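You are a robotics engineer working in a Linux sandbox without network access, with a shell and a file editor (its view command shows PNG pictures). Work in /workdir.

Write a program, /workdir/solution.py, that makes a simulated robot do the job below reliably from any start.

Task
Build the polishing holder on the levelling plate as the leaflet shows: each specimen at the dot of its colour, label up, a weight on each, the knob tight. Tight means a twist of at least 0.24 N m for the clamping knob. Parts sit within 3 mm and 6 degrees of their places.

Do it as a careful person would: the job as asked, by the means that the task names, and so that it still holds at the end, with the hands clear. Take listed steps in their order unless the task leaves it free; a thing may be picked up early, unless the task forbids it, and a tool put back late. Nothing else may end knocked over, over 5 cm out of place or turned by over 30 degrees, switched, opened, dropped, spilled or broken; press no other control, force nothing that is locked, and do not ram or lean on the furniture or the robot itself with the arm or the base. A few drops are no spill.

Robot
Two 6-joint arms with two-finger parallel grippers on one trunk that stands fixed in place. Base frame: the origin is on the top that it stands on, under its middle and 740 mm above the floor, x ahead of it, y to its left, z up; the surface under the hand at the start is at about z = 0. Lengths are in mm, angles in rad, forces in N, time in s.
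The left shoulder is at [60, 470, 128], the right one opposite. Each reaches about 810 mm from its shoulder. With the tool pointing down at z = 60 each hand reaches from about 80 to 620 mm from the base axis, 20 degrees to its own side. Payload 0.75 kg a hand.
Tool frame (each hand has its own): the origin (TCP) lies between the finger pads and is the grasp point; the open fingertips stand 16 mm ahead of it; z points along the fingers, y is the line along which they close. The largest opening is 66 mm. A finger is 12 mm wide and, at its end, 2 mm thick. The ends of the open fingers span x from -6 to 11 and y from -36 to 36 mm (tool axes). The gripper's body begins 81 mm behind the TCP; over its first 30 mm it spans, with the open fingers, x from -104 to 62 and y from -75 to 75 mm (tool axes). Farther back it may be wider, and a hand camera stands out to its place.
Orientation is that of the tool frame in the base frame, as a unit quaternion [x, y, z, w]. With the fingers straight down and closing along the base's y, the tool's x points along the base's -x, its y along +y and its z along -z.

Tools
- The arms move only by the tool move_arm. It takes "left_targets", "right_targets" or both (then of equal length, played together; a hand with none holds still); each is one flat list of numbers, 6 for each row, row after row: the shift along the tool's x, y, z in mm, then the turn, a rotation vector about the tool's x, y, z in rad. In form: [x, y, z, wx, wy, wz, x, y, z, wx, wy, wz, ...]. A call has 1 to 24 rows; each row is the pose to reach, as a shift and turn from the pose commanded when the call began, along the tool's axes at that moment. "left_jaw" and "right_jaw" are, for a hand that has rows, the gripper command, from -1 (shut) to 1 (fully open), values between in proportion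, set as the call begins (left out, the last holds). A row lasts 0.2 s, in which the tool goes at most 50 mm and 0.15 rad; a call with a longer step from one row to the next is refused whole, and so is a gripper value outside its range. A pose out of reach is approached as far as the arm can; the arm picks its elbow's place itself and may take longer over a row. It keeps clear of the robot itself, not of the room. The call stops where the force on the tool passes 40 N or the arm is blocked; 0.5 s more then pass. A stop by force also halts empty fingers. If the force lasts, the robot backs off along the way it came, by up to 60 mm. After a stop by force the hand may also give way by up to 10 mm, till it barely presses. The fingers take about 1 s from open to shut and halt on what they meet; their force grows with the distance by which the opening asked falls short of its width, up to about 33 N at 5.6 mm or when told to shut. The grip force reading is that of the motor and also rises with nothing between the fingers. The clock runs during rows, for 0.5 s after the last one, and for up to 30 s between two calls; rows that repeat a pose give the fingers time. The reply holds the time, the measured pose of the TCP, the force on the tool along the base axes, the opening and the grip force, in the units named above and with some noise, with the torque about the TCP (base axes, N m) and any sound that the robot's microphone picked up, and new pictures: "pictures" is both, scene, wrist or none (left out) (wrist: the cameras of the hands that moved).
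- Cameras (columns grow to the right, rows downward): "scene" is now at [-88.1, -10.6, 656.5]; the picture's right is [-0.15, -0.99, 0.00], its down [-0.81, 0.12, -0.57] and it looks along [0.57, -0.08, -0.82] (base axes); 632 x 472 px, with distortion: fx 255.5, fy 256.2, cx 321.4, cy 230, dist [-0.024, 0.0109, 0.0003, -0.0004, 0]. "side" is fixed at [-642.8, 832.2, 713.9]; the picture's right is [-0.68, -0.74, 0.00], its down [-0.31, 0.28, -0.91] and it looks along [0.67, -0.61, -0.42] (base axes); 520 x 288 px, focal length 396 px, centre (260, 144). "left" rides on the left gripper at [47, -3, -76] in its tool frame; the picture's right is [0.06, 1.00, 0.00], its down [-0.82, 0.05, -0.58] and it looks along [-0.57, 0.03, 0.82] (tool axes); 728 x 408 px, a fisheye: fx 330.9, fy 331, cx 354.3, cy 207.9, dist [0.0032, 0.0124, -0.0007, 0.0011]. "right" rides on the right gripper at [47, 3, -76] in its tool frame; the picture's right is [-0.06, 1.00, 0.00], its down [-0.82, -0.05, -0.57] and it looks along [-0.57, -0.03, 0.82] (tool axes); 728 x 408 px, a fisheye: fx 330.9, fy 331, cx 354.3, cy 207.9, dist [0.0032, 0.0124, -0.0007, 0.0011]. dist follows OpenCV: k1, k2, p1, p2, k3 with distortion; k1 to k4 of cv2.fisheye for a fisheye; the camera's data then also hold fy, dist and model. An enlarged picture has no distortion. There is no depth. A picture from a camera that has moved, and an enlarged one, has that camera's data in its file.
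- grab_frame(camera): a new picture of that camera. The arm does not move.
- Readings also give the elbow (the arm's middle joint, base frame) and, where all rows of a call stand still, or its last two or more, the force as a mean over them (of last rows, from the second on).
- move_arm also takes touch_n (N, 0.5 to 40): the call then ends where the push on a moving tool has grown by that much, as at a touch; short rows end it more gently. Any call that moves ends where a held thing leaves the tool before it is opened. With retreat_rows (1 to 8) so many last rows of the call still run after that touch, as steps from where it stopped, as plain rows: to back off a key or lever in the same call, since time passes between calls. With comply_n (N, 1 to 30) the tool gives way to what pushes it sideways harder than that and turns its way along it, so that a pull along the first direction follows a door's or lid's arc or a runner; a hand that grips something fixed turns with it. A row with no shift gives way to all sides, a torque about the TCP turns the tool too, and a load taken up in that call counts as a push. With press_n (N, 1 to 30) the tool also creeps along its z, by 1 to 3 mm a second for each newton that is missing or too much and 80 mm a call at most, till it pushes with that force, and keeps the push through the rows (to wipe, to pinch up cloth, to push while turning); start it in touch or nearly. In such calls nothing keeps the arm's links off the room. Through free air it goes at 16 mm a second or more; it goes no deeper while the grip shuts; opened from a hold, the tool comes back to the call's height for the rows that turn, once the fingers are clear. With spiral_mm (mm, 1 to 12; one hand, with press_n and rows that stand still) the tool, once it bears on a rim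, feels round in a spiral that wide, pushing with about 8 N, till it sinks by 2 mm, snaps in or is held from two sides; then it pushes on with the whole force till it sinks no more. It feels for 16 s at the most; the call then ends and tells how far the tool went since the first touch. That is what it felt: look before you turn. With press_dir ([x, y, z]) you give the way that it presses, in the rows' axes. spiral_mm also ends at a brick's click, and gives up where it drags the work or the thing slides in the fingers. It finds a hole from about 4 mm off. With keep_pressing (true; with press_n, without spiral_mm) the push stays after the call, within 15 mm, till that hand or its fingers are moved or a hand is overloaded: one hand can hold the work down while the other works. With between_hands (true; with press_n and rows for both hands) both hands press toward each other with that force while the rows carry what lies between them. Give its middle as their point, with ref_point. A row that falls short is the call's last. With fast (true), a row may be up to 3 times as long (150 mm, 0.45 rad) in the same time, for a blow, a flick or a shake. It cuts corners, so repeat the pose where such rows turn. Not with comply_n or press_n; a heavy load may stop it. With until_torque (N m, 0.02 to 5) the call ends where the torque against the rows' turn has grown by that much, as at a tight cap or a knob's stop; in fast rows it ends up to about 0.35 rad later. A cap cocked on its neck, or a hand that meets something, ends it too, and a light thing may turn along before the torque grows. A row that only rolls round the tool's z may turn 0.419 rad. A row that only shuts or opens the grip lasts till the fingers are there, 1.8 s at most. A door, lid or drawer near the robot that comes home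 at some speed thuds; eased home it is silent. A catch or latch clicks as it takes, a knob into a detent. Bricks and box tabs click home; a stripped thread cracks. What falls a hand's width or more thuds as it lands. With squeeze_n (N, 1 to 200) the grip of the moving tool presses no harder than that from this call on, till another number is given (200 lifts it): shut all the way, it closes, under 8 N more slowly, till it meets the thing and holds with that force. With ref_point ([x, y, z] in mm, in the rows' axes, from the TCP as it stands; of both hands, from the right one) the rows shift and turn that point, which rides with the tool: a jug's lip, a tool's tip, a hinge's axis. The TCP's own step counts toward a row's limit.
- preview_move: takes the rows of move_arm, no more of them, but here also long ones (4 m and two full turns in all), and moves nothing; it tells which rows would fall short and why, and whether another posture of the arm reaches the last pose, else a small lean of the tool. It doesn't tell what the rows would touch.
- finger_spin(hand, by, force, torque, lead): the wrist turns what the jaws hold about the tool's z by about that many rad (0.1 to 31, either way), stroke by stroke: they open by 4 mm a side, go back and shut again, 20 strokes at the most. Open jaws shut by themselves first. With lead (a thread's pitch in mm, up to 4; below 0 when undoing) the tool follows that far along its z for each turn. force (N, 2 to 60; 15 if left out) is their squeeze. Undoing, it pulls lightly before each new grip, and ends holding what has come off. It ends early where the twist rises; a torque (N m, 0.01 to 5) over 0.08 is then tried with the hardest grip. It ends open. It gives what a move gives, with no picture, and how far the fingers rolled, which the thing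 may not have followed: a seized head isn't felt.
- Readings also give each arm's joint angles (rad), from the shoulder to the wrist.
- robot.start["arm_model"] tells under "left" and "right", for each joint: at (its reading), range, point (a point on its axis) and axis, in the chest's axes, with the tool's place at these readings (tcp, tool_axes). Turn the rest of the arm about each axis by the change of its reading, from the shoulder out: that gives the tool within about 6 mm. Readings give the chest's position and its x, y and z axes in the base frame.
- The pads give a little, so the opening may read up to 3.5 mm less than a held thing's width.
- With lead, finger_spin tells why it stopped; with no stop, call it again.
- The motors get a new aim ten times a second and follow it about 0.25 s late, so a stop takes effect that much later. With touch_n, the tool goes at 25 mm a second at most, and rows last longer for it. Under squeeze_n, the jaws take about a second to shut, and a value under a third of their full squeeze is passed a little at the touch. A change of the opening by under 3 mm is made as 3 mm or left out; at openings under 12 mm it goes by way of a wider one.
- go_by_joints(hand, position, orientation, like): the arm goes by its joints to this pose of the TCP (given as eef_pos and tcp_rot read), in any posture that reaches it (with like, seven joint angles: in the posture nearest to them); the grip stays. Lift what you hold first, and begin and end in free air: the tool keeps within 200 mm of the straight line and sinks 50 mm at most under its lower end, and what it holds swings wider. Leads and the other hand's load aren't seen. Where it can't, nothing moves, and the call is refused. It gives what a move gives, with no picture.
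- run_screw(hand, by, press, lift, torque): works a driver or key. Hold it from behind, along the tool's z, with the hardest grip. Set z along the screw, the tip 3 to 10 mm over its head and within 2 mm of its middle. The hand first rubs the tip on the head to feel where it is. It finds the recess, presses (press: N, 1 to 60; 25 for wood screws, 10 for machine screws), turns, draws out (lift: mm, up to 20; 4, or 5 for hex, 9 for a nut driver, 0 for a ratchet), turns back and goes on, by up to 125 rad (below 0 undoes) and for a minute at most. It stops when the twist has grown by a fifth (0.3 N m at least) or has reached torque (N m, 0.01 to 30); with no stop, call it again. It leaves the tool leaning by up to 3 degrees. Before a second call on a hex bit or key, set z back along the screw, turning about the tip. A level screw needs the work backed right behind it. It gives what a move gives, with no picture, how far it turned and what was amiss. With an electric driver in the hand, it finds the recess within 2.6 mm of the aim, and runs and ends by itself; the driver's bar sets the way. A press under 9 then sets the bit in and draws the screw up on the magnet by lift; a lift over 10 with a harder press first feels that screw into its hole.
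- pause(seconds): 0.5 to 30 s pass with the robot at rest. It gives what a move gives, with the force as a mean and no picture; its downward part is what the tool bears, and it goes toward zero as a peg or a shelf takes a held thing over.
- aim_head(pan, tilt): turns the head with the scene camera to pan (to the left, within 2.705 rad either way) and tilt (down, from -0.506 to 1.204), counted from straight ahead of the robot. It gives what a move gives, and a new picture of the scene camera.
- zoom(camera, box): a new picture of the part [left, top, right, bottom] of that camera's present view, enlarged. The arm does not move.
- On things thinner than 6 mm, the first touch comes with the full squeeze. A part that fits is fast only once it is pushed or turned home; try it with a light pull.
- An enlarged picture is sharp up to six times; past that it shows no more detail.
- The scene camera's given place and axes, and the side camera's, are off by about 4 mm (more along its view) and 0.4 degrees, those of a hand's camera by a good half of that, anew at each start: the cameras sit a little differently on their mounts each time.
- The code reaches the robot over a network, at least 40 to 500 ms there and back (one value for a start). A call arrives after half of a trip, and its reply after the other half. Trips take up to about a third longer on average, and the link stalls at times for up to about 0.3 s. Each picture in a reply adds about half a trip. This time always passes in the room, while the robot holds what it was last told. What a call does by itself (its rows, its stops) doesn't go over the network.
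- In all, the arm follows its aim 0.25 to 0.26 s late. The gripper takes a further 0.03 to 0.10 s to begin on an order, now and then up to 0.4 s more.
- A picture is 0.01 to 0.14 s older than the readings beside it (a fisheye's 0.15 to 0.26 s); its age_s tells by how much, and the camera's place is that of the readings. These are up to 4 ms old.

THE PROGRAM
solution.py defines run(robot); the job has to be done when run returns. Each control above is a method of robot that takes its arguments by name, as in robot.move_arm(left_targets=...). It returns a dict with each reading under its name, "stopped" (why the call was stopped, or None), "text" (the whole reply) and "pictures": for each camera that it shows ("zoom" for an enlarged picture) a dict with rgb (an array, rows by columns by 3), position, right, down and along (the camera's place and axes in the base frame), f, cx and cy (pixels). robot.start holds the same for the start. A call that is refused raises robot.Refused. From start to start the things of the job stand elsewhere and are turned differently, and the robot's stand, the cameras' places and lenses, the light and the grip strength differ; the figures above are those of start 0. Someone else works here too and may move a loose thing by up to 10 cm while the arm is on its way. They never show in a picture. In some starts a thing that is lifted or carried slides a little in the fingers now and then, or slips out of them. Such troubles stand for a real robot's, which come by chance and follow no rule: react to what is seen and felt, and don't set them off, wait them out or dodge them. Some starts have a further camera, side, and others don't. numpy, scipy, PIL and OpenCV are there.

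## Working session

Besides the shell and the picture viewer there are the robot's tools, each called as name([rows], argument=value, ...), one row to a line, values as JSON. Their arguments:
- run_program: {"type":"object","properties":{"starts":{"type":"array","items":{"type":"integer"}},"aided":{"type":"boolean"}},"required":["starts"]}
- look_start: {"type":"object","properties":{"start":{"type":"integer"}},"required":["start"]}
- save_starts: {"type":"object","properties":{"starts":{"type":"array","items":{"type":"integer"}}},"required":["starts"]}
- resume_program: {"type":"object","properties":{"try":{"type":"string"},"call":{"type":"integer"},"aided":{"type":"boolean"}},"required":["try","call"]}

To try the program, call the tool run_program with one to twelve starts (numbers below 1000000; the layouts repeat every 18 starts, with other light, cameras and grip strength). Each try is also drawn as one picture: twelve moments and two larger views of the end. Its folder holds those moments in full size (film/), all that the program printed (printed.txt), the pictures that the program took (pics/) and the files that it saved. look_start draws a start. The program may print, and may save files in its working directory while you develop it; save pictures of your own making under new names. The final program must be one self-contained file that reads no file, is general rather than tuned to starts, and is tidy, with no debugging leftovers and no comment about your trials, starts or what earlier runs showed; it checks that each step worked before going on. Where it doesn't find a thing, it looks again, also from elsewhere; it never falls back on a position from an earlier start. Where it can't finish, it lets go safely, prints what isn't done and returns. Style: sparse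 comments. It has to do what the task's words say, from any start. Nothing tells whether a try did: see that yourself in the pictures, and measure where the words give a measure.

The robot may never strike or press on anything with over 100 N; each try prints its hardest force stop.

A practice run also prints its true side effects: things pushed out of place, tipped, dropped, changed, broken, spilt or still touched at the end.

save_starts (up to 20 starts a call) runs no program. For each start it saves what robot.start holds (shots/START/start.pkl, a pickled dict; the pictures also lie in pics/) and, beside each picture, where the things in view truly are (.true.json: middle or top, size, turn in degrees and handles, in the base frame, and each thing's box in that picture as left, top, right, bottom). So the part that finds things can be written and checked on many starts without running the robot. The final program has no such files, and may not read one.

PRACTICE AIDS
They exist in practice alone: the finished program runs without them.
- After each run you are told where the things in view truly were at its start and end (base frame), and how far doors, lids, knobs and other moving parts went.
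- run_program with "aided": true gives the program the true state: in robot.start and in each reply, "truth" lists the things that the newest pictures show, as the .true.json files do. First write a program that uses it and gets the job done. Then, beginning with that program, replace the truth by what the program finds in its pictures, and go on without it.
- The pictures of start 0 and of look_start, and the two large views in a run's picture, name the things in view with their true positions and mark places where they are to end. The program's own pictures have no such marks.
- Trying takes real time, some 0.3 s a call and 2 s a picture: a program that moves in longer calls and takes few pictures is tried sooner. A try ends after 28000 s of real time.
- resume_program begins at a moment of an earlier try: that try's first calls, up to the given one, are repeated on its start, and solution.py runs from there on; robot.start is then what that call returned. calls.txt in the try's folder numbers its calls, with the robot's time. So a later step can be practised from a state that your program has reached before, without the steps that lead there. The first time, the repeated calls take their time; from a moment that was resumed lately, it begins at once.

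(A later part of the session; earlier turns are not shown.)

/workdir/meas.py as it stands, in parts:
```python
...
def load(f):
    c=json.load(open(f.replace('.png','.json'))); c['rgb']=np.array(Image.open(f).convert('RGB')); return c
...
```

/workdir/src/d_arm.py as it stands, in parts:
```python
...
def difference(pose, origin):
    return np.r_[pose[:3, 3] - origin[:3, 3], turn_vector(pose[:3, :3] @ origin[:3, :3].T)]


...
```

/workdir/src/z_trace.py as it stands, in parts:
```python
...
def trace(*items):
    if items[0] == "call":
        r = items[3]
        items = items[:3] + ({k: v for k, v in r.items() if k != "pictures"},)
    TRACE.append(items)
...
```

```bash
cd /workdir && ls . src runs && cat src/a_base.py src/b_shape.py
```

```text
.:
build.py
dev.py
e1.py
exp0.py
kin0.py
m1.py
m2.py
m3.py
m4.py
meas.py
mont.py
pics
runs
shots
solution.py
src
start0
t1.py
v

runs:
002_start0
003_start4
004_start4
005_start22
006_start4
006_start6
006_start9
007_start28
007_start31
007_start33
007_start34

src:
a_base.py
b_shape.py
c_view.py
d_arm.py
z_trace.py
"""Builds the polishing holder: disc, specimens, ring, guide disc, knob, weights."""
import cv2
import numpy as np
from numpy.linalg import inv, norm
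from scipy.spatial.transform import Rotation

UP = np.array([0.0, 0.0, 1.0])
SIXTHS = np.radians(60 * np.arange(6))


class Failed(Exception):
    """A step did not work out."""


# ---------------------------------------------------------------- geometry

def unit(v):
    return np.asarray(v, float) / max(norm(v), 1e-9)


def turn(vector):
    return cv2.Rodrigues(np.asarray(vector, float))[0]


def turn_vector(rotation):
    return Rotation.from_matrix(rotation).as_rotvec()


def frame(rotation=None, origin=(0, 0, 0)):
    pose = np.eye(4)
    if rotation is not None:
        pose[:3, :3] = rotation
    pose[:3, 3] = origin
    return pose


def shifted(pose, shift):
    return frame(pose[:3, :3], pose[:3, 3] + shift)


def spun(pose, angle):
    return pose @ frame(turn(UP * angle))


def apply(pose, points):
    return np.asarray(points, float) @ pose[:3, :3].T + pose[:3, 3]


def angle_between(a, b):
    return np.arctan2(norm(np.cross(a, b)), np.dot(a, b))


def swing(a, b):
    """The shortest turn that takes direction a to direction b."""
    axis = np.cross(a, b)
    if norm(axis) < 1e-9:
        axis = np.cross(a, [0.6, 0.8, 0.0])
    return turn(unit(axis) * angle_between(a, b))


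def heading(pose):
    return np.arctan2(pose[1, 0], pose[0, 0])


def tilt(pose):
    return angle_between(pose[:3, 2], UP)


def wrap(angle, period=2 * np.pi):
    return (angle + period / 2) % period - period / 2


def around(radius, angles, z=0.0):
    return np.stack([radius * np.cos(angles), radius * np.sin(angles), z + 0 * angles], -1)


# ---------------------------------------------------------------- shapes

class Shape:
    """Upright cylinders (x, y, radius, bottom, top) and visible circles (x, y, radius, z)."""

    def __init__(self, solids, circles, flanks=()):
        self.solids = np.array(solids, float).reshape(-1, 5)
        self.circles = np.array(circles, float).reshape(-1, 4)
        self.flanks = np.array(flanks, float).reshape(-1, 5)
        ends = np.r_[self.solids[:, 3:].ravel(), self.circles[:, 3]]
        self.low, self.high = ends.min(), ends.max()
        spans = np.r_[self.solids[:, :3], self.circles[:, :3]]
        self.radius = (np.hypot(spans[:, 0], spans[:, 1]) + spans[:, 2]).max()
        self.size = np.hypot(self.radius, (self.high - self.low) / 2)

    def __add__(self, other):
        return Shape(np.r_[self.solids, other.solids], np.r_[self.circles, other.circles],
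                     np.r_[self.flanks, other.flanks])

    def at(self, place):
        x, y, z = place
        return Shape(self.solids + [x, y, 0, z, z], self.circles + [x, y, 0, z],
                     self.flanks + [x, y, 0, z, z])

    def hides(self, points, eye, grow=0.0):
        hidden = np.zeros(len(points), bool)
        way = eye - points
        a = np.maximum((way[:, :2] ** 2).sum(1), 1e-9)
        rise = np.where(abs(way[:, 2]) < 1e-6, 1e-6, way[:, 2])
        for x, y, radius, bottom, top in self.solids:
            off = points[:, :2] - [x, y]
            b = (off * way[:, :2]).sum(1)
            room = b * b - a * ((off ** 2).sum(1) - (radius + grow) ** 2)
            root = np.sqrt(np.maximum(room, 0))
            t0, t1 = (bottom - grow - points[:, 2]) / rise, (top + grow - points[:, 2]) / rise
            enter = np.maximum(np.maximum((-b - root) / a, np.minimum(t0, t1)), 0)
            leave = np.minimum(np.minimum((-b + root) / a, np.maximum(t0, t1)), 1)
            hidden |= (room > 0) & (leave > enter)
        return hidden

    def outline(self, eye):
        """Points and tangents of the edges that are seen from eye."""
        points, tangents = [], []
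        for x, y, radius, z in self.circles:
            angles = np.linspace(0, 2 * np.pi, int(12 * radius ** 0.5), endpoint=False)
            points.append(around(radius, angles, z) + [x, y, 0])
            tangents.append(around(1, angles + np.pi / 2))
        for x, y, radius, bottom, top in self.flanks:
            distance = np.hypot(eye[0] - x, eye[1] - y)
            if distance < 1.2 * radius:
                continue
            heights = np.arange(bottom + 1.5, top - 1, 2.5)
            for side in (-1, 1):
                angle = np.arctan2(eye[1] - y, eye[0] - x) + side * np.arccos(radius / distance)
                points.append(around(radius, angle + 0 * heights, heights) + [x, y, 0])
                tangents.append(np.tile(UP, (len(heights), 1)))
        points, tangents = np.vstack(points), np.vstack(tangents)
        seen = ~self.hides(points, eye, -0.3)
        return points[seen], tangents[seen]

    def distance(self, points):
        """From each point to the nearest solid; negative inside."""
        s = self.solids[:, None, :]
        across = np.hypot(points[:, 0] - s[..., 0], points[:, 1] - s[..., 1]) - s[..., 2]
        along = np.maximum(s[..., 3] - points[:, 2], points[:, 2] - s[..., 4])
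        outside = np.hypot(np.maximum(across, 0), np.maximum(along, 0))
        return (outside + np.minimum(np.maximum(across, along), 0)).min(0)


def six(at, radius, z):
    return [(x, y, radius, z) for x, y, _ in around(at, SIXTHS)]


# Sizes in mm. A loose part has its origin in its middle; the plate has it on its top face.
PITCH_RADIUS, DOT_RADIUS, PLATE_HEIGHT, MAT_HEIGHT = 56.0, 86.0, 20.0, 8.0
PLATE = Shape([(0, 0, 93, -12, 0), (0, 0, 10.4, 0, 57), (0, 0, 4, 57, 70)],
              [(0, 0, 93, 0)] + six(DOT_RADIUS, 6, 0))
DISC = Shape([(0, 0, 78, -12, -2), (0, 0, 16, -2, 12)],
             [(0, 0, 78, -2), (0, 0, 16, 12)] + six(PITCH_RADIUS, 17.5, -2))
GUIDE = Shape([(0, 0, 68, -11, -3), (0, 0, 16, -3, 11)],
              [(0, 0, 68, -3), (0, 0, 16, 11)] + six(PITCH_RADIUS, 5.4, -4))
```

```bash
cd /workdir && cat src/c_view.py src/d_arm.py src/z_trace.py build.py dev.py e1.py mont.py
```

```text
# ---------------------------------------------------------------- pictures

def camera_pose(picture):
    axes = np.array([picture["right"], picture["down"], picture["along"]], float).T
    return frame(Rotation.from_matrix(axes).as_matrix(), picture["position"])


class View:
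    """An enlarged picture with its camera's pose in the frame of choice."""

    def __init__(self, picture, pose):
        self.rgb = np.ascontiguousarray(picture["rgb"], np.uint8)
        self.pose, self.eye = pose, pose[:3, 3]
        self.f, self.centre = picture["f"], np.array([picture["cx"], picture["cy"]]) - 0.5
        self.height, self.width = self.rgb.shape[:2]
        self.tone = cv2.GaussianBlur(16 * np.sqrt(self.rgb.astype(np.float32) + 8), (0, 0), 1.0)
        self.free = np.ones(self.rgb.shape[:2], np.uint8)
        self.responses = {}

    def project(self, points):
        local = (np.asarray(points, float) - self.eye) @ self.pose[:3, :3]
        return local[..., :2] / np.maximum(local[..., 2:], 1.0) * self.f + self.centre

    def ray(self, pixels):
        flat = (np.asarray(pixels, float) - self.centre) / self.f
        return np.concatenate([flat, np.ones_like(flat[..., :1])], -1) @ self.pose[:3, :3].T

    def on_level(self, pixels, z):
        way = self.ray(pixels)
        return self.eye + way * (z - self.eye[2]) / way[..., 2:]

    def scale(self, point):
        """Pixels to a millimetre at that point."""
        return self.f / max((point - self.eye) @ self.pose[:3, 2], 20.0)

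    def shows(self, pixels):
        u, v = np.round(np.moveaxis(pixels, -1, 0)).astype(int)
        inside = (u >= 3) & (v >= 3) & (u < self.width - 3) & (v < self.height - 3)
        return inside & (self.free[v * inside, u * inside] > 0)

    def sample(self, image, pixels):
        grid = np.atleast_2d(pixels).astype(np.float32).reshape(len(pixels), -1, 2)
        values = cv2.remap(image, grid, None, cv2.INTER_LINEAR, borderMode=cv2.BORDER_REPLICATE)
        return values.reshape(pixels.shape[:-1] + image.shape[2:])

    def cover(self, corners):
        """Leaves out what lies behind a convex body."""
        hull = cv2.convexHull(np.clip(self.project(corners), -9000, 9000).astype(np.int32))
        cv2.fillConvexPoly(self.free, hull, 0)

    def contour(self, shape, pose, others=()):
        """The shape's visible edge points, their pixels and their normals in the picture."""
        points, tangents = shape.outline(apply(inv(pose), self.eye))
        points, tangents = apply(pose, points), tangents @ pose[:3, :3].T
        pixels = self.project(points)
        seen = self.shows(pixels)
        for other, place in others:
            back = inv(place)
            seen &= ~other.hides(apply(back, points), apply(back, self.eye), 1.0)
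        along = self.project(points + 0.1 * tangents) - pixels
        along /= np.maximum(norm(along, axis=1, keepdims=True), 1e-9)
        return points[seen], pixels[seen], (along[:, ::-1] * [1, -1])[seen]

    def edges(self, pixels, normals, reach):
        """For each pixel, the offset and strength of the likeliest edge along its normal."""
        step = max(0.5, reach / 16)
        gap = max(1, int(round(0.9 / step)))
        offsets = np.arange(-np.ceil(reach / step) - gap - 1, np.ceil(reach / step) + gap + 2) * step
        line = pixels[:, None] + offsets[:, None] * normals[:, None]
        along = (normals[:, ::-1] * [1, -1])[:, None]
        rows = [self.sample(self.tone, line + k * along) for k in (-2.5, 0, 2.5)]
        profile = sum(rows) / 3
        slope = norm(profile[:, 2 * gap:] - profile[:, :-2 * gap], axis=2)
        slant = norm(rows[2] - rows[0], axis=2)[:, gap:-gap]
        offsets = offsets[gap + 1:-gap - 1]
        before, here, after = slope[:, :-2], slope[:, 1:-1], slope[:, 2:]
        peak = (here >= before) & (here >= after) & (here > 0.7 * slant[:, 1:-1])
        merit = peak * np.sqrt(here) * np.exp(-0.8 * (offsets / reach) ** 2)
        k = merit.argmax(1)
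        a, b, c, good = (m[np.arange(len(k)), k] for m in (before, here, after, peak))
        fine = np.clip(0.5 * (a - c) / np.minimum(a - 2 * b + c, -1e-6), -0.5, 0.5)
        return offsets[k] + step * fine, b * good

    def response(self, shrink):
        """How well an edge of each of eight directions shows, on a coarser grid."""
        if shrink not in self.responses:
            small = cv2.resize(self.tone, None, fx=1 / shrink, fy=1 / shrink,
                               interpolation=cv2.INTER_AREA)
            gx, gy = (cv2.Sobel(small, cv2.CV_32F, *d) / 4 for d in ((1, 0), (0, 1)))
            xx, xy, yy = (gx * gx).sum(2), (gx * gy).sum(2), (gy * gy).sum(2)
            maps = []
            for angle in np.arange(8) * np.pi / 8:
                c, s = np.cos(angle), np.sin(angle)
                across = np.maximum(c * c * xx + 2 * c * s * xy + s * s * yy, 0)
                net = np.sqrt(across) - 1.5 * np.sqrt(np.maximum(xx + yy - across, 0)) - 2
                net = np.maximum(net, 0).astype(np.float32)
                maps.append(cv2.GaussianBlur(net / (net + 10), (0, 0), 0.8))
            self.responses[shrink] = maps
        return self.responses[shrink]


class Fit:
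    """A pose, with the share of the outline that the picture bears out."""

    def __init__(self, pose, support=0.0, count=0):
        self.pose, self.support, self.count = pose, support, count


def refine(view, shape, pose, reach=3.0, slack=(10.0, 0.15), others=(), prior=None):
    """Moves the pose till the outline lies on the picture's edges.

    reach is how far off the outline may be (mm); slack is how far (mm, rad) the pose may
    stray from the prior.
    """
    prior = pose if prior is None else prior
    stiffness = 1 / np.repeat(slack, 3) ** 2 if len(slack) == 2 else 1 / np.array(slack) ** 2
    scale = view.scale(pose[:3, 3])
    finest = max(2.0, 0.5 * scale)
    for span in np.geomspace(max(reach * scale, finest), finest, 5).tolist() + [finest] * 2:
        points, pixels, normals = view.contour(shape, pose, others)
        if len(points) < 12:
            return Fit(pose)
        offsets, strengths = view.edges(pixels, normals, span)
        trust = strengths ** 2 / (strengths ** 2 + 25)
        local = (points - view.eye) @ view.pose[:3, :3]
        pull = np.c_[normals, -(normals * local[:, :2]).sum(1) / local[:, 2]]
        pull = (pull * view.f / local[:, 2:]) @ view.pose[:3, :3].T
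        jacobian = np.c_[pull, np.cross(points - pose[:3, 3], pull)]
        stray = np.r_[pose[:3, 3] - prior[:3, 3], turn_vector(pose[:3, :3] @ prior[:3, :3].T)]
        step = np.zeros(6)
        for softness in np.array([1.0, 0.5, 0.3, 0.2, 0.2]) * span:
            weights = trust / (1 + ((offsets - jacobian @ step) / softness) ** 2) ** 2 / span ** 2
            lhs = (jacobian.T * weights) @ jacobian + np.diag(stiffness)
            step = np.linalg.solve(lhs, jacobian.T @ (weights * offsets) - stiffness * stray)
        pose = frame(turn(step[3:]) @ pose[:3, :3], pose[:3, 3] + step[:3])
    close = np.exp(-((offsets - jacobian @ step) / (0.5 * finest)) ** 2)
    return Fit(pose, float((trust * close).mean()), len(points))


def slide(view, shape, guesses, reach, others=(), keep=3):
    """Slides each guess across the picture; returns those that then match the edges best."""
    scale = view.scale(guesses[0][:3, 3])
    shrink = max(1, int(round(scale * max(0.5, shape.radius / 70))))
    half = int(np.ceil(reach * scale / shrink))
    maps = [np.pad(m, half + 1) for m in view.response(shrink)]
    rows, columns = np.mgrid[-half:half + 1, -half:half + 1]
    nearness = 1 - 0.15 * (rows ** 2 + columns ** 2) / half ** 2
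    found = []
    for pose in guesses:
        _, pixels, normals = view.contour(shape, pose, others)
        if len(pixels) < 12:
            continue
        bins = np.round(np.arctan2(normals[:, 1], normals[:, 0]) * 8 / np.pi).astype(int) % 8
        cells = np.round((pixels + 0.5) / shrink - 0.5).astype(int) + 1
        total = sum(maps[b][v:v + 2 * half + 1, u:u + 2 * half + 1]
                    for b, (u, v) in zip(bins, cells)) * nearness / len(bins)
        v, u = np.unravel_index(total.argmax(), total.shape)
        middle = pose[:3, 3]
        old = view.ray(view.project(middle))
        new = view.ray(view.project(middle) + shrink * np.array([u - half, v - half]))
        found.append((total.max(), shifted(pose, (new - old) * norm(middle - view.eye) / norm(old))))
    return [pose for _, pose in sorted(found, key=lambda f: -f[0])[:keep]]


def locate(view, shape, pose, reach, slack=(10.0, 0.15), others=(), spins=(0.0,)):
    """Finds a shape that is within about reach (mm) of the given pose."""
    way = unit(pose[:3, 3] - view.eye)
    stride = norm(pose[:3, 3] - view.eye) * max(0.02, 0.7 / shape.radius)
    count = int(min(reach, 1.5 * slack[0]) / stride + 0.5)
    guesses = [shifted(spun(pose, spin), way * stride * k)
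               for k in range(-count, count + 1) for spin in spins]
    fits = [refine(view, shape, guess, max(1.5, shape.radius / 30), slack, others)
            for guess in slide(view, shape, guesses, reach, others)]
    return max(fits, key=lambda fit: fit.support, default=Fit(pose))


# ---------------------------------------------------------------- arms

JOINTS = [0, 1, 3, 4, 5, 6]
OPENING = 66.0


def about_y(angle):
    c, s = np.cos(angle), np.sin(angle)
    return np.array([[c, 0, s], [0, 1, 0], [-s, 0, c]])


def about_z(angle):
    c, s = np.cos(angle), np.sin(angle)
    return np.array([[c, -s, 0], [s, c, 0], [0, 0, 1]])


class Chain:
    """The kinematics of one arm: waist, shoulder, elbow and a ball wrist."""

    def __init__(self, model, chest):
        at, point = np.array(model["at"])[JOINTS], np.array(model["point"])[JOINTS]
        self.start, self.limits = at, np.array(model["range"])[JOINTS]
        self.sense = np.sign(model["axis"][0][2])
        self.shoulder = point[1] + np.round(chest, 0)
        upper = about_z(-self.sense * at[0]) @ (point[2] - point[1])
        self.upper, self.bend = norm(upper), np.arctan2(upper[0], upper[2]) - at[1]
        self.fore, self.hand = norm(point[4] - point[2]), norm(model["tcp"] - point[4])

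    def pose(self, q):
        waist = about_z(self.sense * q[0])
        fore = waist @ about_y(q[1] + q[2])
        tool = fore @ about_z(self.sense * q[3]) @ about_y(q[4]) @ about_z(self.sense * q[5])
        elbow = self.shoulder + self.upper * (waist @ about_y(q[1] + self.bend))[:, 2]
        return frame(tool, elbow + self.fore * fore[:, 2] + self.hand * tool[:, 2])

    def joints(self, pose):
        """The angles for a pose, with the elbow up; out of reach, the elbow comes out straight."""
        x, y, z = pose[:3, 3] - self.hand * pose[:3, 2] - self.shoulder
        waist, out = np.arctan2(y, x), np.hypot(x, y)
        cosine = (out ** 2 + z ** 2 - self.upper ** 2 - self.fore ** 2) / (2 * self.upper * self.fore)
        fold = np.arccos(np.clip(cosine, -1, 1))
        lean = np.arctan2(out, z) - np.arctan2(self.fore * np.sin(fold),
                                               self.upper + self.fore * np.cos(fold))
        wrist = (about_z(waist) @ about_y(lean + fold)).T @ pose[:3, :3]
        return np.array([self.sense * waist, lean - self.bend, fold + self.bend,
                         self.sense * np.arctan2(wrist[1, 2], wrist[0, 2]),
                         np.arccos(np.clip(wrist[2, 2], -1, 1)),
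                         self.sense * np.arctan2(wrist[2, 1], -wrist[2, 0])])

    def jacobian(self, q):
        here = self.pose(q)
        return np.array([difference(self.pose(q + step), here) for step in 1e-5 * np.eye(6)]).T / 1e-5

    def room(self, q):
        """How far (rad) the joints are from their ends and from a straight elbow or wrist."""
        ends = np.minimum(q - self.limits[:, 0], self.limits[:, 1] - q).min()
        return min(ends, q[2] - self.bend - 0.3, q[4] - 0.2, 2.2 - abs(q[3]))


def difference(pose, origin):
    return np.r_[pose[:3, 3] - origin[:3, 3], turn_vector(pose[:3, :3] @ origin[:3, :3].T)]


class Arm:
    """One arm. Its poses are true ones: the readings, corrected by what its camera has seen."""

    def __init__(self, link, side):
        start = link.robot.start
        self.link, self.side = link, side
        self.chain = Chain(start["arm_model"][side], start["chest position"])
        self.read = self.chain.start
        self.command = self.chain.pose(self.read)
        self.mount = inv(self.command) @ camera_pose(start["pictures"][side])
        self.lens = start["pictures"][side]
        self.width = start[side + "_width"]
        self.error = np.zeros(9)
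        self.doubt = np.diag(np.square([0.02, 0.02, 0.02, 0.04, 0.04, 0.04, 4, 4, 2]))
        self.sag = np.zeros(6)
        self.friction = np.array([0.003, 0.016, 0.011, 0.004, 0.005, 0.004])

    def pose_at(self, read):
        return shifted(self.chain.pose(read + self.error[:6]), self.error[6:])

    @property
    def pose(self):
        return self.pose_at(self.read)

    def joints(self, pose):
        return self.chain.joints(shifted(pose, -self.error[6:])) - self.error[:6]

    def correct(self, true_pose):
        """Takes in a sighted pose of the tool (a Kalman step on joint and base offsets)."""
        self.doubt += np.diag(np.square([0.002, 0.003, 0.003, 0.002, 0.003, 0.002, 0.7, 0.7, 0.7]))
        noise = np.diag(np.square([0.2, 0.2, 0.2, 0.002, 0.002, 0.002]))
        before = self.error
        for _ in range(3):
            slope = np.c_[self.chain.jacobian(self.read + self.error[:6]), np.eye(6)[:, :3]]
            gain = self.doubt @ slope.T @ inv(slope @ self.doubt @ slope.T + noise)
            self.error = before + gain @ (difference(true_pose, self.pose) + slope @ (self.error - before))
        self.doubt -= gain @ slope @ self.doubt

    def take_reading(self, reply):
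        rotation = Rotation.from_quat(reply[self.side + "_tcp_rot"]).as_matrix()
        self.read = self.chain.joints(frame(rotation, reply[self.side + "_eef_pos"]))
        self.width = reply[self.side + "_width"]

    def send(self, commands, **options):
        """Plays commanded poses as rows. Returns whether they all ran."""
        poses = []
        for pose in commands:
            last = poses[-1] if poses else self.command
            step = difference(pose, last)
            count = int(max(norm(step[:3]) / 48, norm(step[3:]) / 0.145)) + 1
            poses += [frame(turn(step[3:] * k) @ last[:3, :3], last[:3, 3] + step[:3] * k)
                      for k in np.arange(1, count + 1) / count]
        for first in range(0, len(poses), 24):
            part = [inv(self.command) @ pose for pose in poses[first:first + 24]]
            rows = [float(v) for pose in part for v in np.r_[pose[:3, 3], turn_vector(pose[:3, :3])]]
            reply = self.link.call("move_arm", **{self.side + "_targets": rows}, **options)
            self.command = self.command @ part[-1]
            if reply["stopped"] or "out of reach" in reply["text"]:
                self.command = self.chain.pose(self.read)
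                return False
        return True

    def follow(self, path, **options):
        """Goes through joint angles, leading each joint by its friction. True if not stopped."""
        before = self.read
        path = np.array(path)
        steps = np.diff(np.vstack([before, path]), axis=0)
        push, commands = np.zeros(6), []
        for q, step in zip(path, steps):
            moving = abs(step) > 0.0008 / np.sqrt(len(path))
            push = np.where(moving, np.sign(step), push)
            commands.append(q - self.sag + push * self.friction)
        if not self.send([self.chain.pose(q) for q in commands], **options):
            return False
        short = path[-1] - self.read
        trace("follow", self.side, before, path, commands[-1], self.read, push, self.sag.copy())
        slid = (push != 0) & ((abs(self.read - before) > 0.002) | (short * push > 0.002))
        self.sag -= 0.7 * slid * np.clip(short, -0.01, 0.01)
        return True

    def settle(self, pose, within=0.7, tries=5):
        for _ in range(tries):
            miss = difference(pose, self.pose)
            if norm(miss[:3]) < within and norm(miss[3:]) < 0.012 * within:
                return
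            self.follow([self.joints(pose)] * 2)


class Link:
    """The way to the robot; it hands each reply's readings to the arms."""

    def __init__(self, robot):
        self.robot = robot
        self.arms = [Arm(self, side) for side in ("left", "right")]

    def call(self, name, **arguments):
        reply = getattr(self.robot, name)(**arguments)
        if "left_eef_pos" in reply:
            for arm in self.arms:
                arm.take_reading(reply)
        trace("call", name, arguments, reply)
        return reply


import pickle
TRACE = []
def trace(*items):
    if items[0] == "call":
        r = items[3]
        items = items[:3] + ({k: v for k, v in r.items() if k != "pictures"},)
    TRACE.append(items)
def save_trace():
    pickle.dump(TRACE, open("trace.pkl", "wb"))
import glob,sys,re
parts=[open(f).read() for f in sorted(glob.glob('/workdir/src/[a-y]_*.py'))]
src=''.join(parts)
if len(sys.argv)>1 and sys.argv[1]=='final':
    src=re.sub(r'^\s*trace\(.*\n','',src,flags=re.M).rstrip()+'\n'
else:
    src+=open('/workdir/src/z_trace.py').read()
    for f in sys.argv[1:]: src+=open(f).read()
open('/workdir/solution.py','w').write(src)
import glob, json, pickle, sys, os
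from PIL import Image
for f in sorted(glob.glob('/workdir/src/[a-y]_*.py')): exec(compile(open(f).read(),f,'exec'))
np.set_printoptions(suppress=True,linewidth=170,precision=2)
def loadpic(f):
    c=json.load(open(f.replace('.png','.json'))); c['rgb']=np.array(Image.open(f).convert('RGB')); return c
def draw(view,items,others=()):
    im=view.rgb.copy(); im[view.free==0]//=2; im[view.free==0,2]+=50
    for shape,pose in items:
        for u in view.contour(shape,pose,others)[1]: cv2.circle(im,(int(u[0]*16),int(u[1]*16)),22,(255,0,255),-1,cv2.LINE_AA,4)
    return im
def sheet(ims,out,cols=4,size=400):
    ims=[cv2.resize(i,None,fx=size/max(i.shape[:2]),fy=size/max(i.shape[:2]),interpolation=cv2.INTER_AREA) for i in ims]
    h=max(i.shape[0] for i in ims)
    M=np.zeros((-(-len(ims)//cols)*h,cols*size,3),np.uint8)
    for k,i in enumerate(ims): M[k//cols*h:k//cols*h+i.shape[0],k%cols*size:k%cols*size+i.shape[1]]=i
    Image.fromarray(M).save(out)
DOWN=np.diag([-1.,1,-1])
def run(robot):
    link=Link(robot); rng=np.random.default_rng(3)
    def go(arm,T):
        a,b=arm.read,arm.joints(T); n=int(abs(b-a).max()/.08)+2
        arm.follow([a+(b-a)*(.5-.5*np.cos(np.pi*k/n)) for k in range(1,n+1)]+[b])
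    for arm in link.arms:
        s=-arm.chain.sense
        go(arm,frame(DOWN,(300,480*s,300)))
    link.call('aim_head',pan=0,tilt=1.1); c=robot.grab_frame(camera='scene')['pictures']['scene']
    v=View(c,camera_pose(c))
    for x0,x1 in ((230,560),(-30,300)):
        for y0,y1 in ((-510,-110),(-220,180),(70,470)):
            u=v.project([[x,y,z] for x in(x0,x1) for y in (y0,y1) for z in (0,50)])
            robot.zoom(camera='scene',box=[int(a) for a in np.r_[np.maximum(u.min(0),0),np.minimum(u.max(0),[632,472])]])
    for arm in link.arms:
        s=-arm.chain.sense
        for i in range(5):
            r,az=rng.uniform(250,520),rng.uniform(.2,1.1)
            T=frame(about_z(-s*az+rng.uniform(-.7,.7))@DOWN,(60+r*np.cos(az),s*(470-r*np.sin(az)),170))
            go(arm,T)
            for j in range(5):
                for k in range(3): arm.follow([arm.joints(T)]*2)
                trace('goal',T,arm.pose)
                T=shifted(T,rng.normal(0,2,3)+[0,0,-10*(j%2)])
                arm.follow([arm.joints(T)]*2)
            if i==2:
                for jaw in (-.5,0.5,None,1):
                    b=arm.read; arm.send([arm.command],**({} if jaw is None else {arm.side+'_jaw':jaw})); trace('jaw',jaw,b,arm.read,arm.chain.joints(arm.command))
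        go(arm,frame(DOWN,(300,480*s,300)))
    save_trace()
import sys
from PIL import Image, ImageDraw
def mont(files, out, cols=2, scale=1.0, label=True):
    ims=[Image.open(f).convert('RGB') for f in files]
    ims=[i.resize((int(i.width*scale),int(i.height*scale)), Image.LANCZOS) if scale!=1 else i for i in ims]
    w=max(i.width for i in ims); h=max(i.height for i in ims)
    rows=(len(ims)+cols-1)//cols
    M=Image.new('RGB',(w*cols,h*rows))
    for k,i in enumerate(ims):
        M.paste(i,((k%cols)*w,(k//cols)*h))
        if label: ImageDraw.Draw(M).text(((k%cols)*w+3,(k//cols)*h+3),'/'.join(files[k].split('/')[-3:]).replace('pics/',''),fill=(255,0,255))
    M.save(out)
if __name__=='__main__':
    mont(sys.argv[4:],sys.argv[1],int(sys.argv[2]),float(sys.argv[3]))
```

```bash
cd /workdir && cat > an1.py <<'EOF'
from dev import *
import glob
for d in sorted(glob.glob('runs/007_*'))[:2]:
    T=pickle.load(open(d+'/trace.pkl','rb'))
    print(d)
    n=0
    for t in T:
        if t[0]=='follow' and n<26 and t[1]=='left':
            _,side,before,path,cmd,read,push,sag=t
            print(' want',np.round((path[-1]-before)*1e3).astype(int),'miss',np.round((read-path[-1])*1e3).astype(int),'read-cmd',np.round((read-cmd)*1e3).astype(int)); n+=1
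        if t[0]=='jaw': print('jaw',t[1],np.round((t[3]-t[2])*1e3,1))
    G=np.array([difference(t[2],t[1]) for t in T if t[0]=='goal'])
    print('goal rms',np.sqrt((G**2).mean(0))*[1,1,1,1e3,1e3,1e3], 'max',abs(G).max(0)*[1,1,1,1e3,1e3,1e3])
EOF
python3 an1.py
```

```text
runs/007_start28
 want [ -40 -309  210   -1   82  -38] miss [  0 -11   5  -2   0  -2] read-cmd [ 3  5 -6 -2 -5  2]
 want [ 456  115  338    2 -450  467] miss [ 0 16 -1 -1 -2  6] read-cmd [-3 -7 -8 -5  3  0]
 want [  0 -16   1   1   2  -6] miss [ 3 -6 -1 -4  5  3] read-cmd [ 3 10 -9 -8 -2  9]
 want [-3  6  1  4 -5 -3] miss [ 1 14  2 -3 -8  1] read-cmd [  4  -6  -6 -10  -1   9]
 want [ -1 -14  -2   3   8  -1] miss [-1 -9 -6  1  3 -2] read-cmd [ 2 10 10 -7 -5  6]
 want [ 6  7  9 -1 -5  7] miss [ 5 13  2 -7 -1  6] read-cmd [ 1 -6 -8 -7  2  5]
 want [ -5 -13  -2   7   1  -6] miss [ -2 -10  -4   4   3  -4] read-cmd [ 3 10  9 -8 -4  7]
 want [ 2 10  4 -4 -3  4] miss [ 5 10  8 -6 -6  6] read-cmd [  3 -10  -4  -8  -1   6]
 want [ -5 -10  -8   6   6  -6] miss [ -7 -12  -4   8   4 -10] read-cmd [ 0  8 11 -6 -6  3]
 want [ 15   9  47  -8 -44  17] miss [-2  8  4  0  1  0] read-cmd [ -5 -11  -5  -1   4  -3]
 want [ 2 -8 -4  0 -1  0] miss [  6 -11  -4  -3  -1   4] read-cmd [ 2  7 12 -8  2  6]
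 want [-6 11  4  3  1 -4] miss [-2 10  5  0  5  3] read-cmd [  4 -10  -4  -8  -3   9]
 want [  2 -10  -5   0  -5  -3] miss [  4 -10  -6  -4  -2   1] read-cmd [ 3  8 10 -8  4  8]
 want [-16  30 -10   4  -2 -12] miss [-3 12 -2 -2  0  1] read-cmd [  5  -9  10 -11   5   9]
 want [  3 -12   2   2   0  -1] miss [  0 -10   4   1   0  -3] read-cmd [-1  8 -8 -9 -1  6]
 want [ 0 10 -4 -1  0  3] miss [ 0 14 -4 -7 -1  7] read-cmd [ 2 -6  9 -8 -1  6]
 want [  0 -14   4   7   1  -7] miss [  0 -11   7   6   2  -2] read-cmd [ 3  7 -5 -8 -3 10]
 want [  5  23  24  -6 -45   7] miss [-1 11  1 -2 -3 -1] read-cmd [-2 -9 -6 -4  4  1]
 want [  1 -11  -1   2   3   1] miss [ 3 -8 -5  1  2  2] read-cmd [  2  10  10 -10  -3   4]
 want [-3  8  5 -1 -2 -2] miss [-6  9  6 -2 -3 -6] read-cmd [  1 -11  -4  -4   3   5]
 want [ 6 -9 -6  2  3  6] miss [  4  -6 -10   3   8   2] read-cmd [ 1 13  7 -9  1  1]
 want [-6  3 14 -3 -9 -4] miss [-5  9  7 -1 -9 -3] read-cmd [ 1 -8 -6 -3  0  5]
 want [   51   506  -722     1   209 -1121] miss [ 3  7 -5 -1  6  0] read-cmd [-1 -4  9 -7 -1  6]
 want [-3 -7  5  1 -6  0] miss [-2 -2  1  4  0 -2] read-cmd [  2  23 -11  -6   7   0]
 want [ 2  2 -1 -4  0  2] miss [ 4  4 -2 -8 -3  6] read-cmd [ 1 -4  9 -7 -1  4]
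 want [-4 -4  2  8  3 -6] miss [ 2 -3  1 -2  2  1] read-cmd [  7  24 -12 -15  -1  11]
jaw -0.5 [ 0.7 -5.9 10.5 -0.5 -6.5  0.8]
jaw 0.5 [ 0.5 -0.2  0.   0.   0.2  0.5]
jaw None [ 0.  -0.6  0.2 -0.   0.4  0. ]
jaw 1 [ 0.3 -0.6 -0.1 -1.   5.1  0.5]
jaw -0.5 [ 0.9  0.7  1.4  1.4 -6.4  0.6]
jaw 0.5 [ 0.5  0.1  0.2  0.  -0.3  0.5]
jaw None [0. 0. 0. 0. 0. 0.]
jaw 1 [-0.7 -0.5  1.1  1.4 -4.8 -1. ]
goal rms [1.22 0.9  3.58 4.8  8.64 3.41] max [ 2.82  2.11  5.86 11.96 18.02  8.37]
runs/007_start31
 want [-1016 -1051  1148    -2  -114 -1011] miss [-26 -17  21  19  -9 -24] read-cmd [-23  -1  10  19  -4 -20]
 want [ 481  122  322  -19 -439  487] miss [-4  6 10 14 -4 -6] read-cmd [-14 -17   6  18  -5 -17]
 want [  4  -6 -10 -14   4   6] miss [  1 -12  -8   6   9   1] read-cmd [-12   1  16  17  -5 -14]
 want [-1 12  8 -6 -9 -1] miss [-1 10  4 -1 -1  1] read-cmd [ -7 -16   1  15   2  -5]
 want [  1 -10  -4   1   1  -1] miss [  8 -10  -7   0   2   1] read-cmd [-4  3 15  6 -6 -5]
 want [-3  8 10  0 -3  4] miss [ -6  11   7   3 -11   1] read-cmd [ -6 -15   2  14  -7 -13]
 want [  6 -11  -7  -3  11  -1] miss [-2 -8 -9 -1  9 -4] read-cmd [-13   5  13  13  -5 -10]
 want [ 2  8  9  1 -9  4] miss [ 0  8 10  2 -8  3] read-cmd [-12 -16   3   8  -6 -14]
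 want [  0  -8 -10  -2   8  -3] miss [  0 -10  -4   1   1  -3] read-cmd [ -9   3  18  16 -13  -9]
 want [  8   7  47  -1 -41  10] miss [ 3 13  2 -5 -2  5] read-cmd [-10 -13   0  10  -5 -11]
 want [ -3 -13  -2   5   2  -5] miss [-3 -9 -1  6 -2 -4] read-cmd [ -8   5  20  10 -16  -8]
 want [ 3  9  1 -6  2  4] miss [ 5 16  4 -2 -1  8] read-cmd [ -8  -9   2  14 -15  -7]
 want [ -5 -16  -4   2   1  -8] miss [ -3  -6  -8   4   3 -11] read-cmd [ -6   9  15  11 -11 -12]
 want [-9 26 -9 -4 -6 -1] miss [ 2  7  5 -5 -8  3] read-cmd [ -3 -14  23  12 -10  -6]
 want [-2 -7 -5  5  8 -3] miss [  1 -10  -5   2   5  -2] read-cmd [ -3   5  17   8 -13  -8]
 want [-1 10  5 -2 -5  2] miss [ 0 15 -2 -2  2  4] read-cmd [ -4  -9  -6  13  -3 -12]
 want [  0 -15   2   2  -2  -4] miss [ 0 -8  5  5 -1 -4] read-cmd [-7  7  0 11 -5 -9]
 want [  5  20  26  -5 -41   9] miss [ 2  5  8 -3  0  3] read-cmd [ -8 -17   6  14  -4 -13]
 want [-2 -5 -8  3  0 -3] miss [ -2 -12  -7   4   2  -2] read-cmd [-4  1 19 10 -7 -8]
 want [ 2 12  7 -4 -2  2] miss [ 2 10  3 -5  0  3] read-cmd [ -7 -16   2  12  -4 -12]
 want [ -2 -10  -3   5   0  -3] miss [ -3 -14  -7   5   3  -5] read-cmd [ -5  -1  16  11  -6 -10]
 want [ 1 11 11 -5 -5  3] miss [ 0 12  2 -5  5  3] read-cmd [-10 -14  -1  13   1 -14]
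 want [   46   503  -718     5   196 -1126] miss [ 4  8 -5  3  5  4] read-cmd [ -6 -11  15   9  -6  -2]
 want [-4 -8  5 -3 -5 -4] miss [ 1 -2  3 -6 -2  2] read-cmd [-1 17 -2 10  1 -1]
 want [-1  2 -3  6  2 -2] miss [ 0  0  3  2 -3  0] read-cmd [ -1 -15  22   6 -12  -2]
 want [ 0  0 -3 -2  3  0] miss [ 0  1 -6 -4  6  1] read-cmd [-4  3 15  9 -5 -5]
jaw -0.5 [ 0.3 -0.9  0.7  7.9 -1.6 -6.5]
jaw 0.5 [ 0.5 -0.3 -0.2 -0.   0.5  0.5]
jaw None [ 0.2 -0.3 -0.2 -0.   0.5  0.2]
jaw 1 [-2.7 -0.5 -0.7  3.9  0.2 -3.3]
jaw -0.5 [ 0.4  0.9 -1.9 -0.   1.   2.3]
jaw 0.5 [ 0.1  0.4 -0.6 -0.   0.2  0.1]
jaw None [-0.7 -1.1  1.2  1.7 -2.4 -1.1]
jaw 1 [-0.2  0.6 -0.8  0.   0.2 -0.2]
goal rms [1.22 1.1  2.97 5.06 8.14 3.61] max [ 3.09  2.29  5.78 12.71 19.68  7.74]
```

```bash
cd /workdir && ls runs/007_start28/pics shots/0 shots/0/pics && python3 mont.py v/a.png 3 0.8 $(ls runs/007_start28/pics/*zoom.png) && python3 mont.py v/b.png 3 0.8 $(ls runs/007_start31/pics/*zoom.png)
```

```text
runs/007_start28/pics:
000_left.json
000_left.png
000_right.json
000_right.png
000_scene.json
000_scene.png
000_side.json
000_side.png
003_scene.json
003_scene.png
004_scene.json
004_scene.png
005_zoom.json
005_zoom.png
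006_zoom.json
006_zoom.png
007_zoom.json
007_zoom.png
008_zoom.json
008_zoom.png
009_zoom.json
009_zoom.png
010_zoom.json
010_zoom.png

shots/0:
pics
start.pkl

shots/0/pics:
000_left.json
000_left.png
000_left.true.json
000_right.json
000_right.png
000_right.true.json
000_scene.json
000_scene.png
000_scene.true.json
000_side.json
000_side.png
000_side.true.json
```

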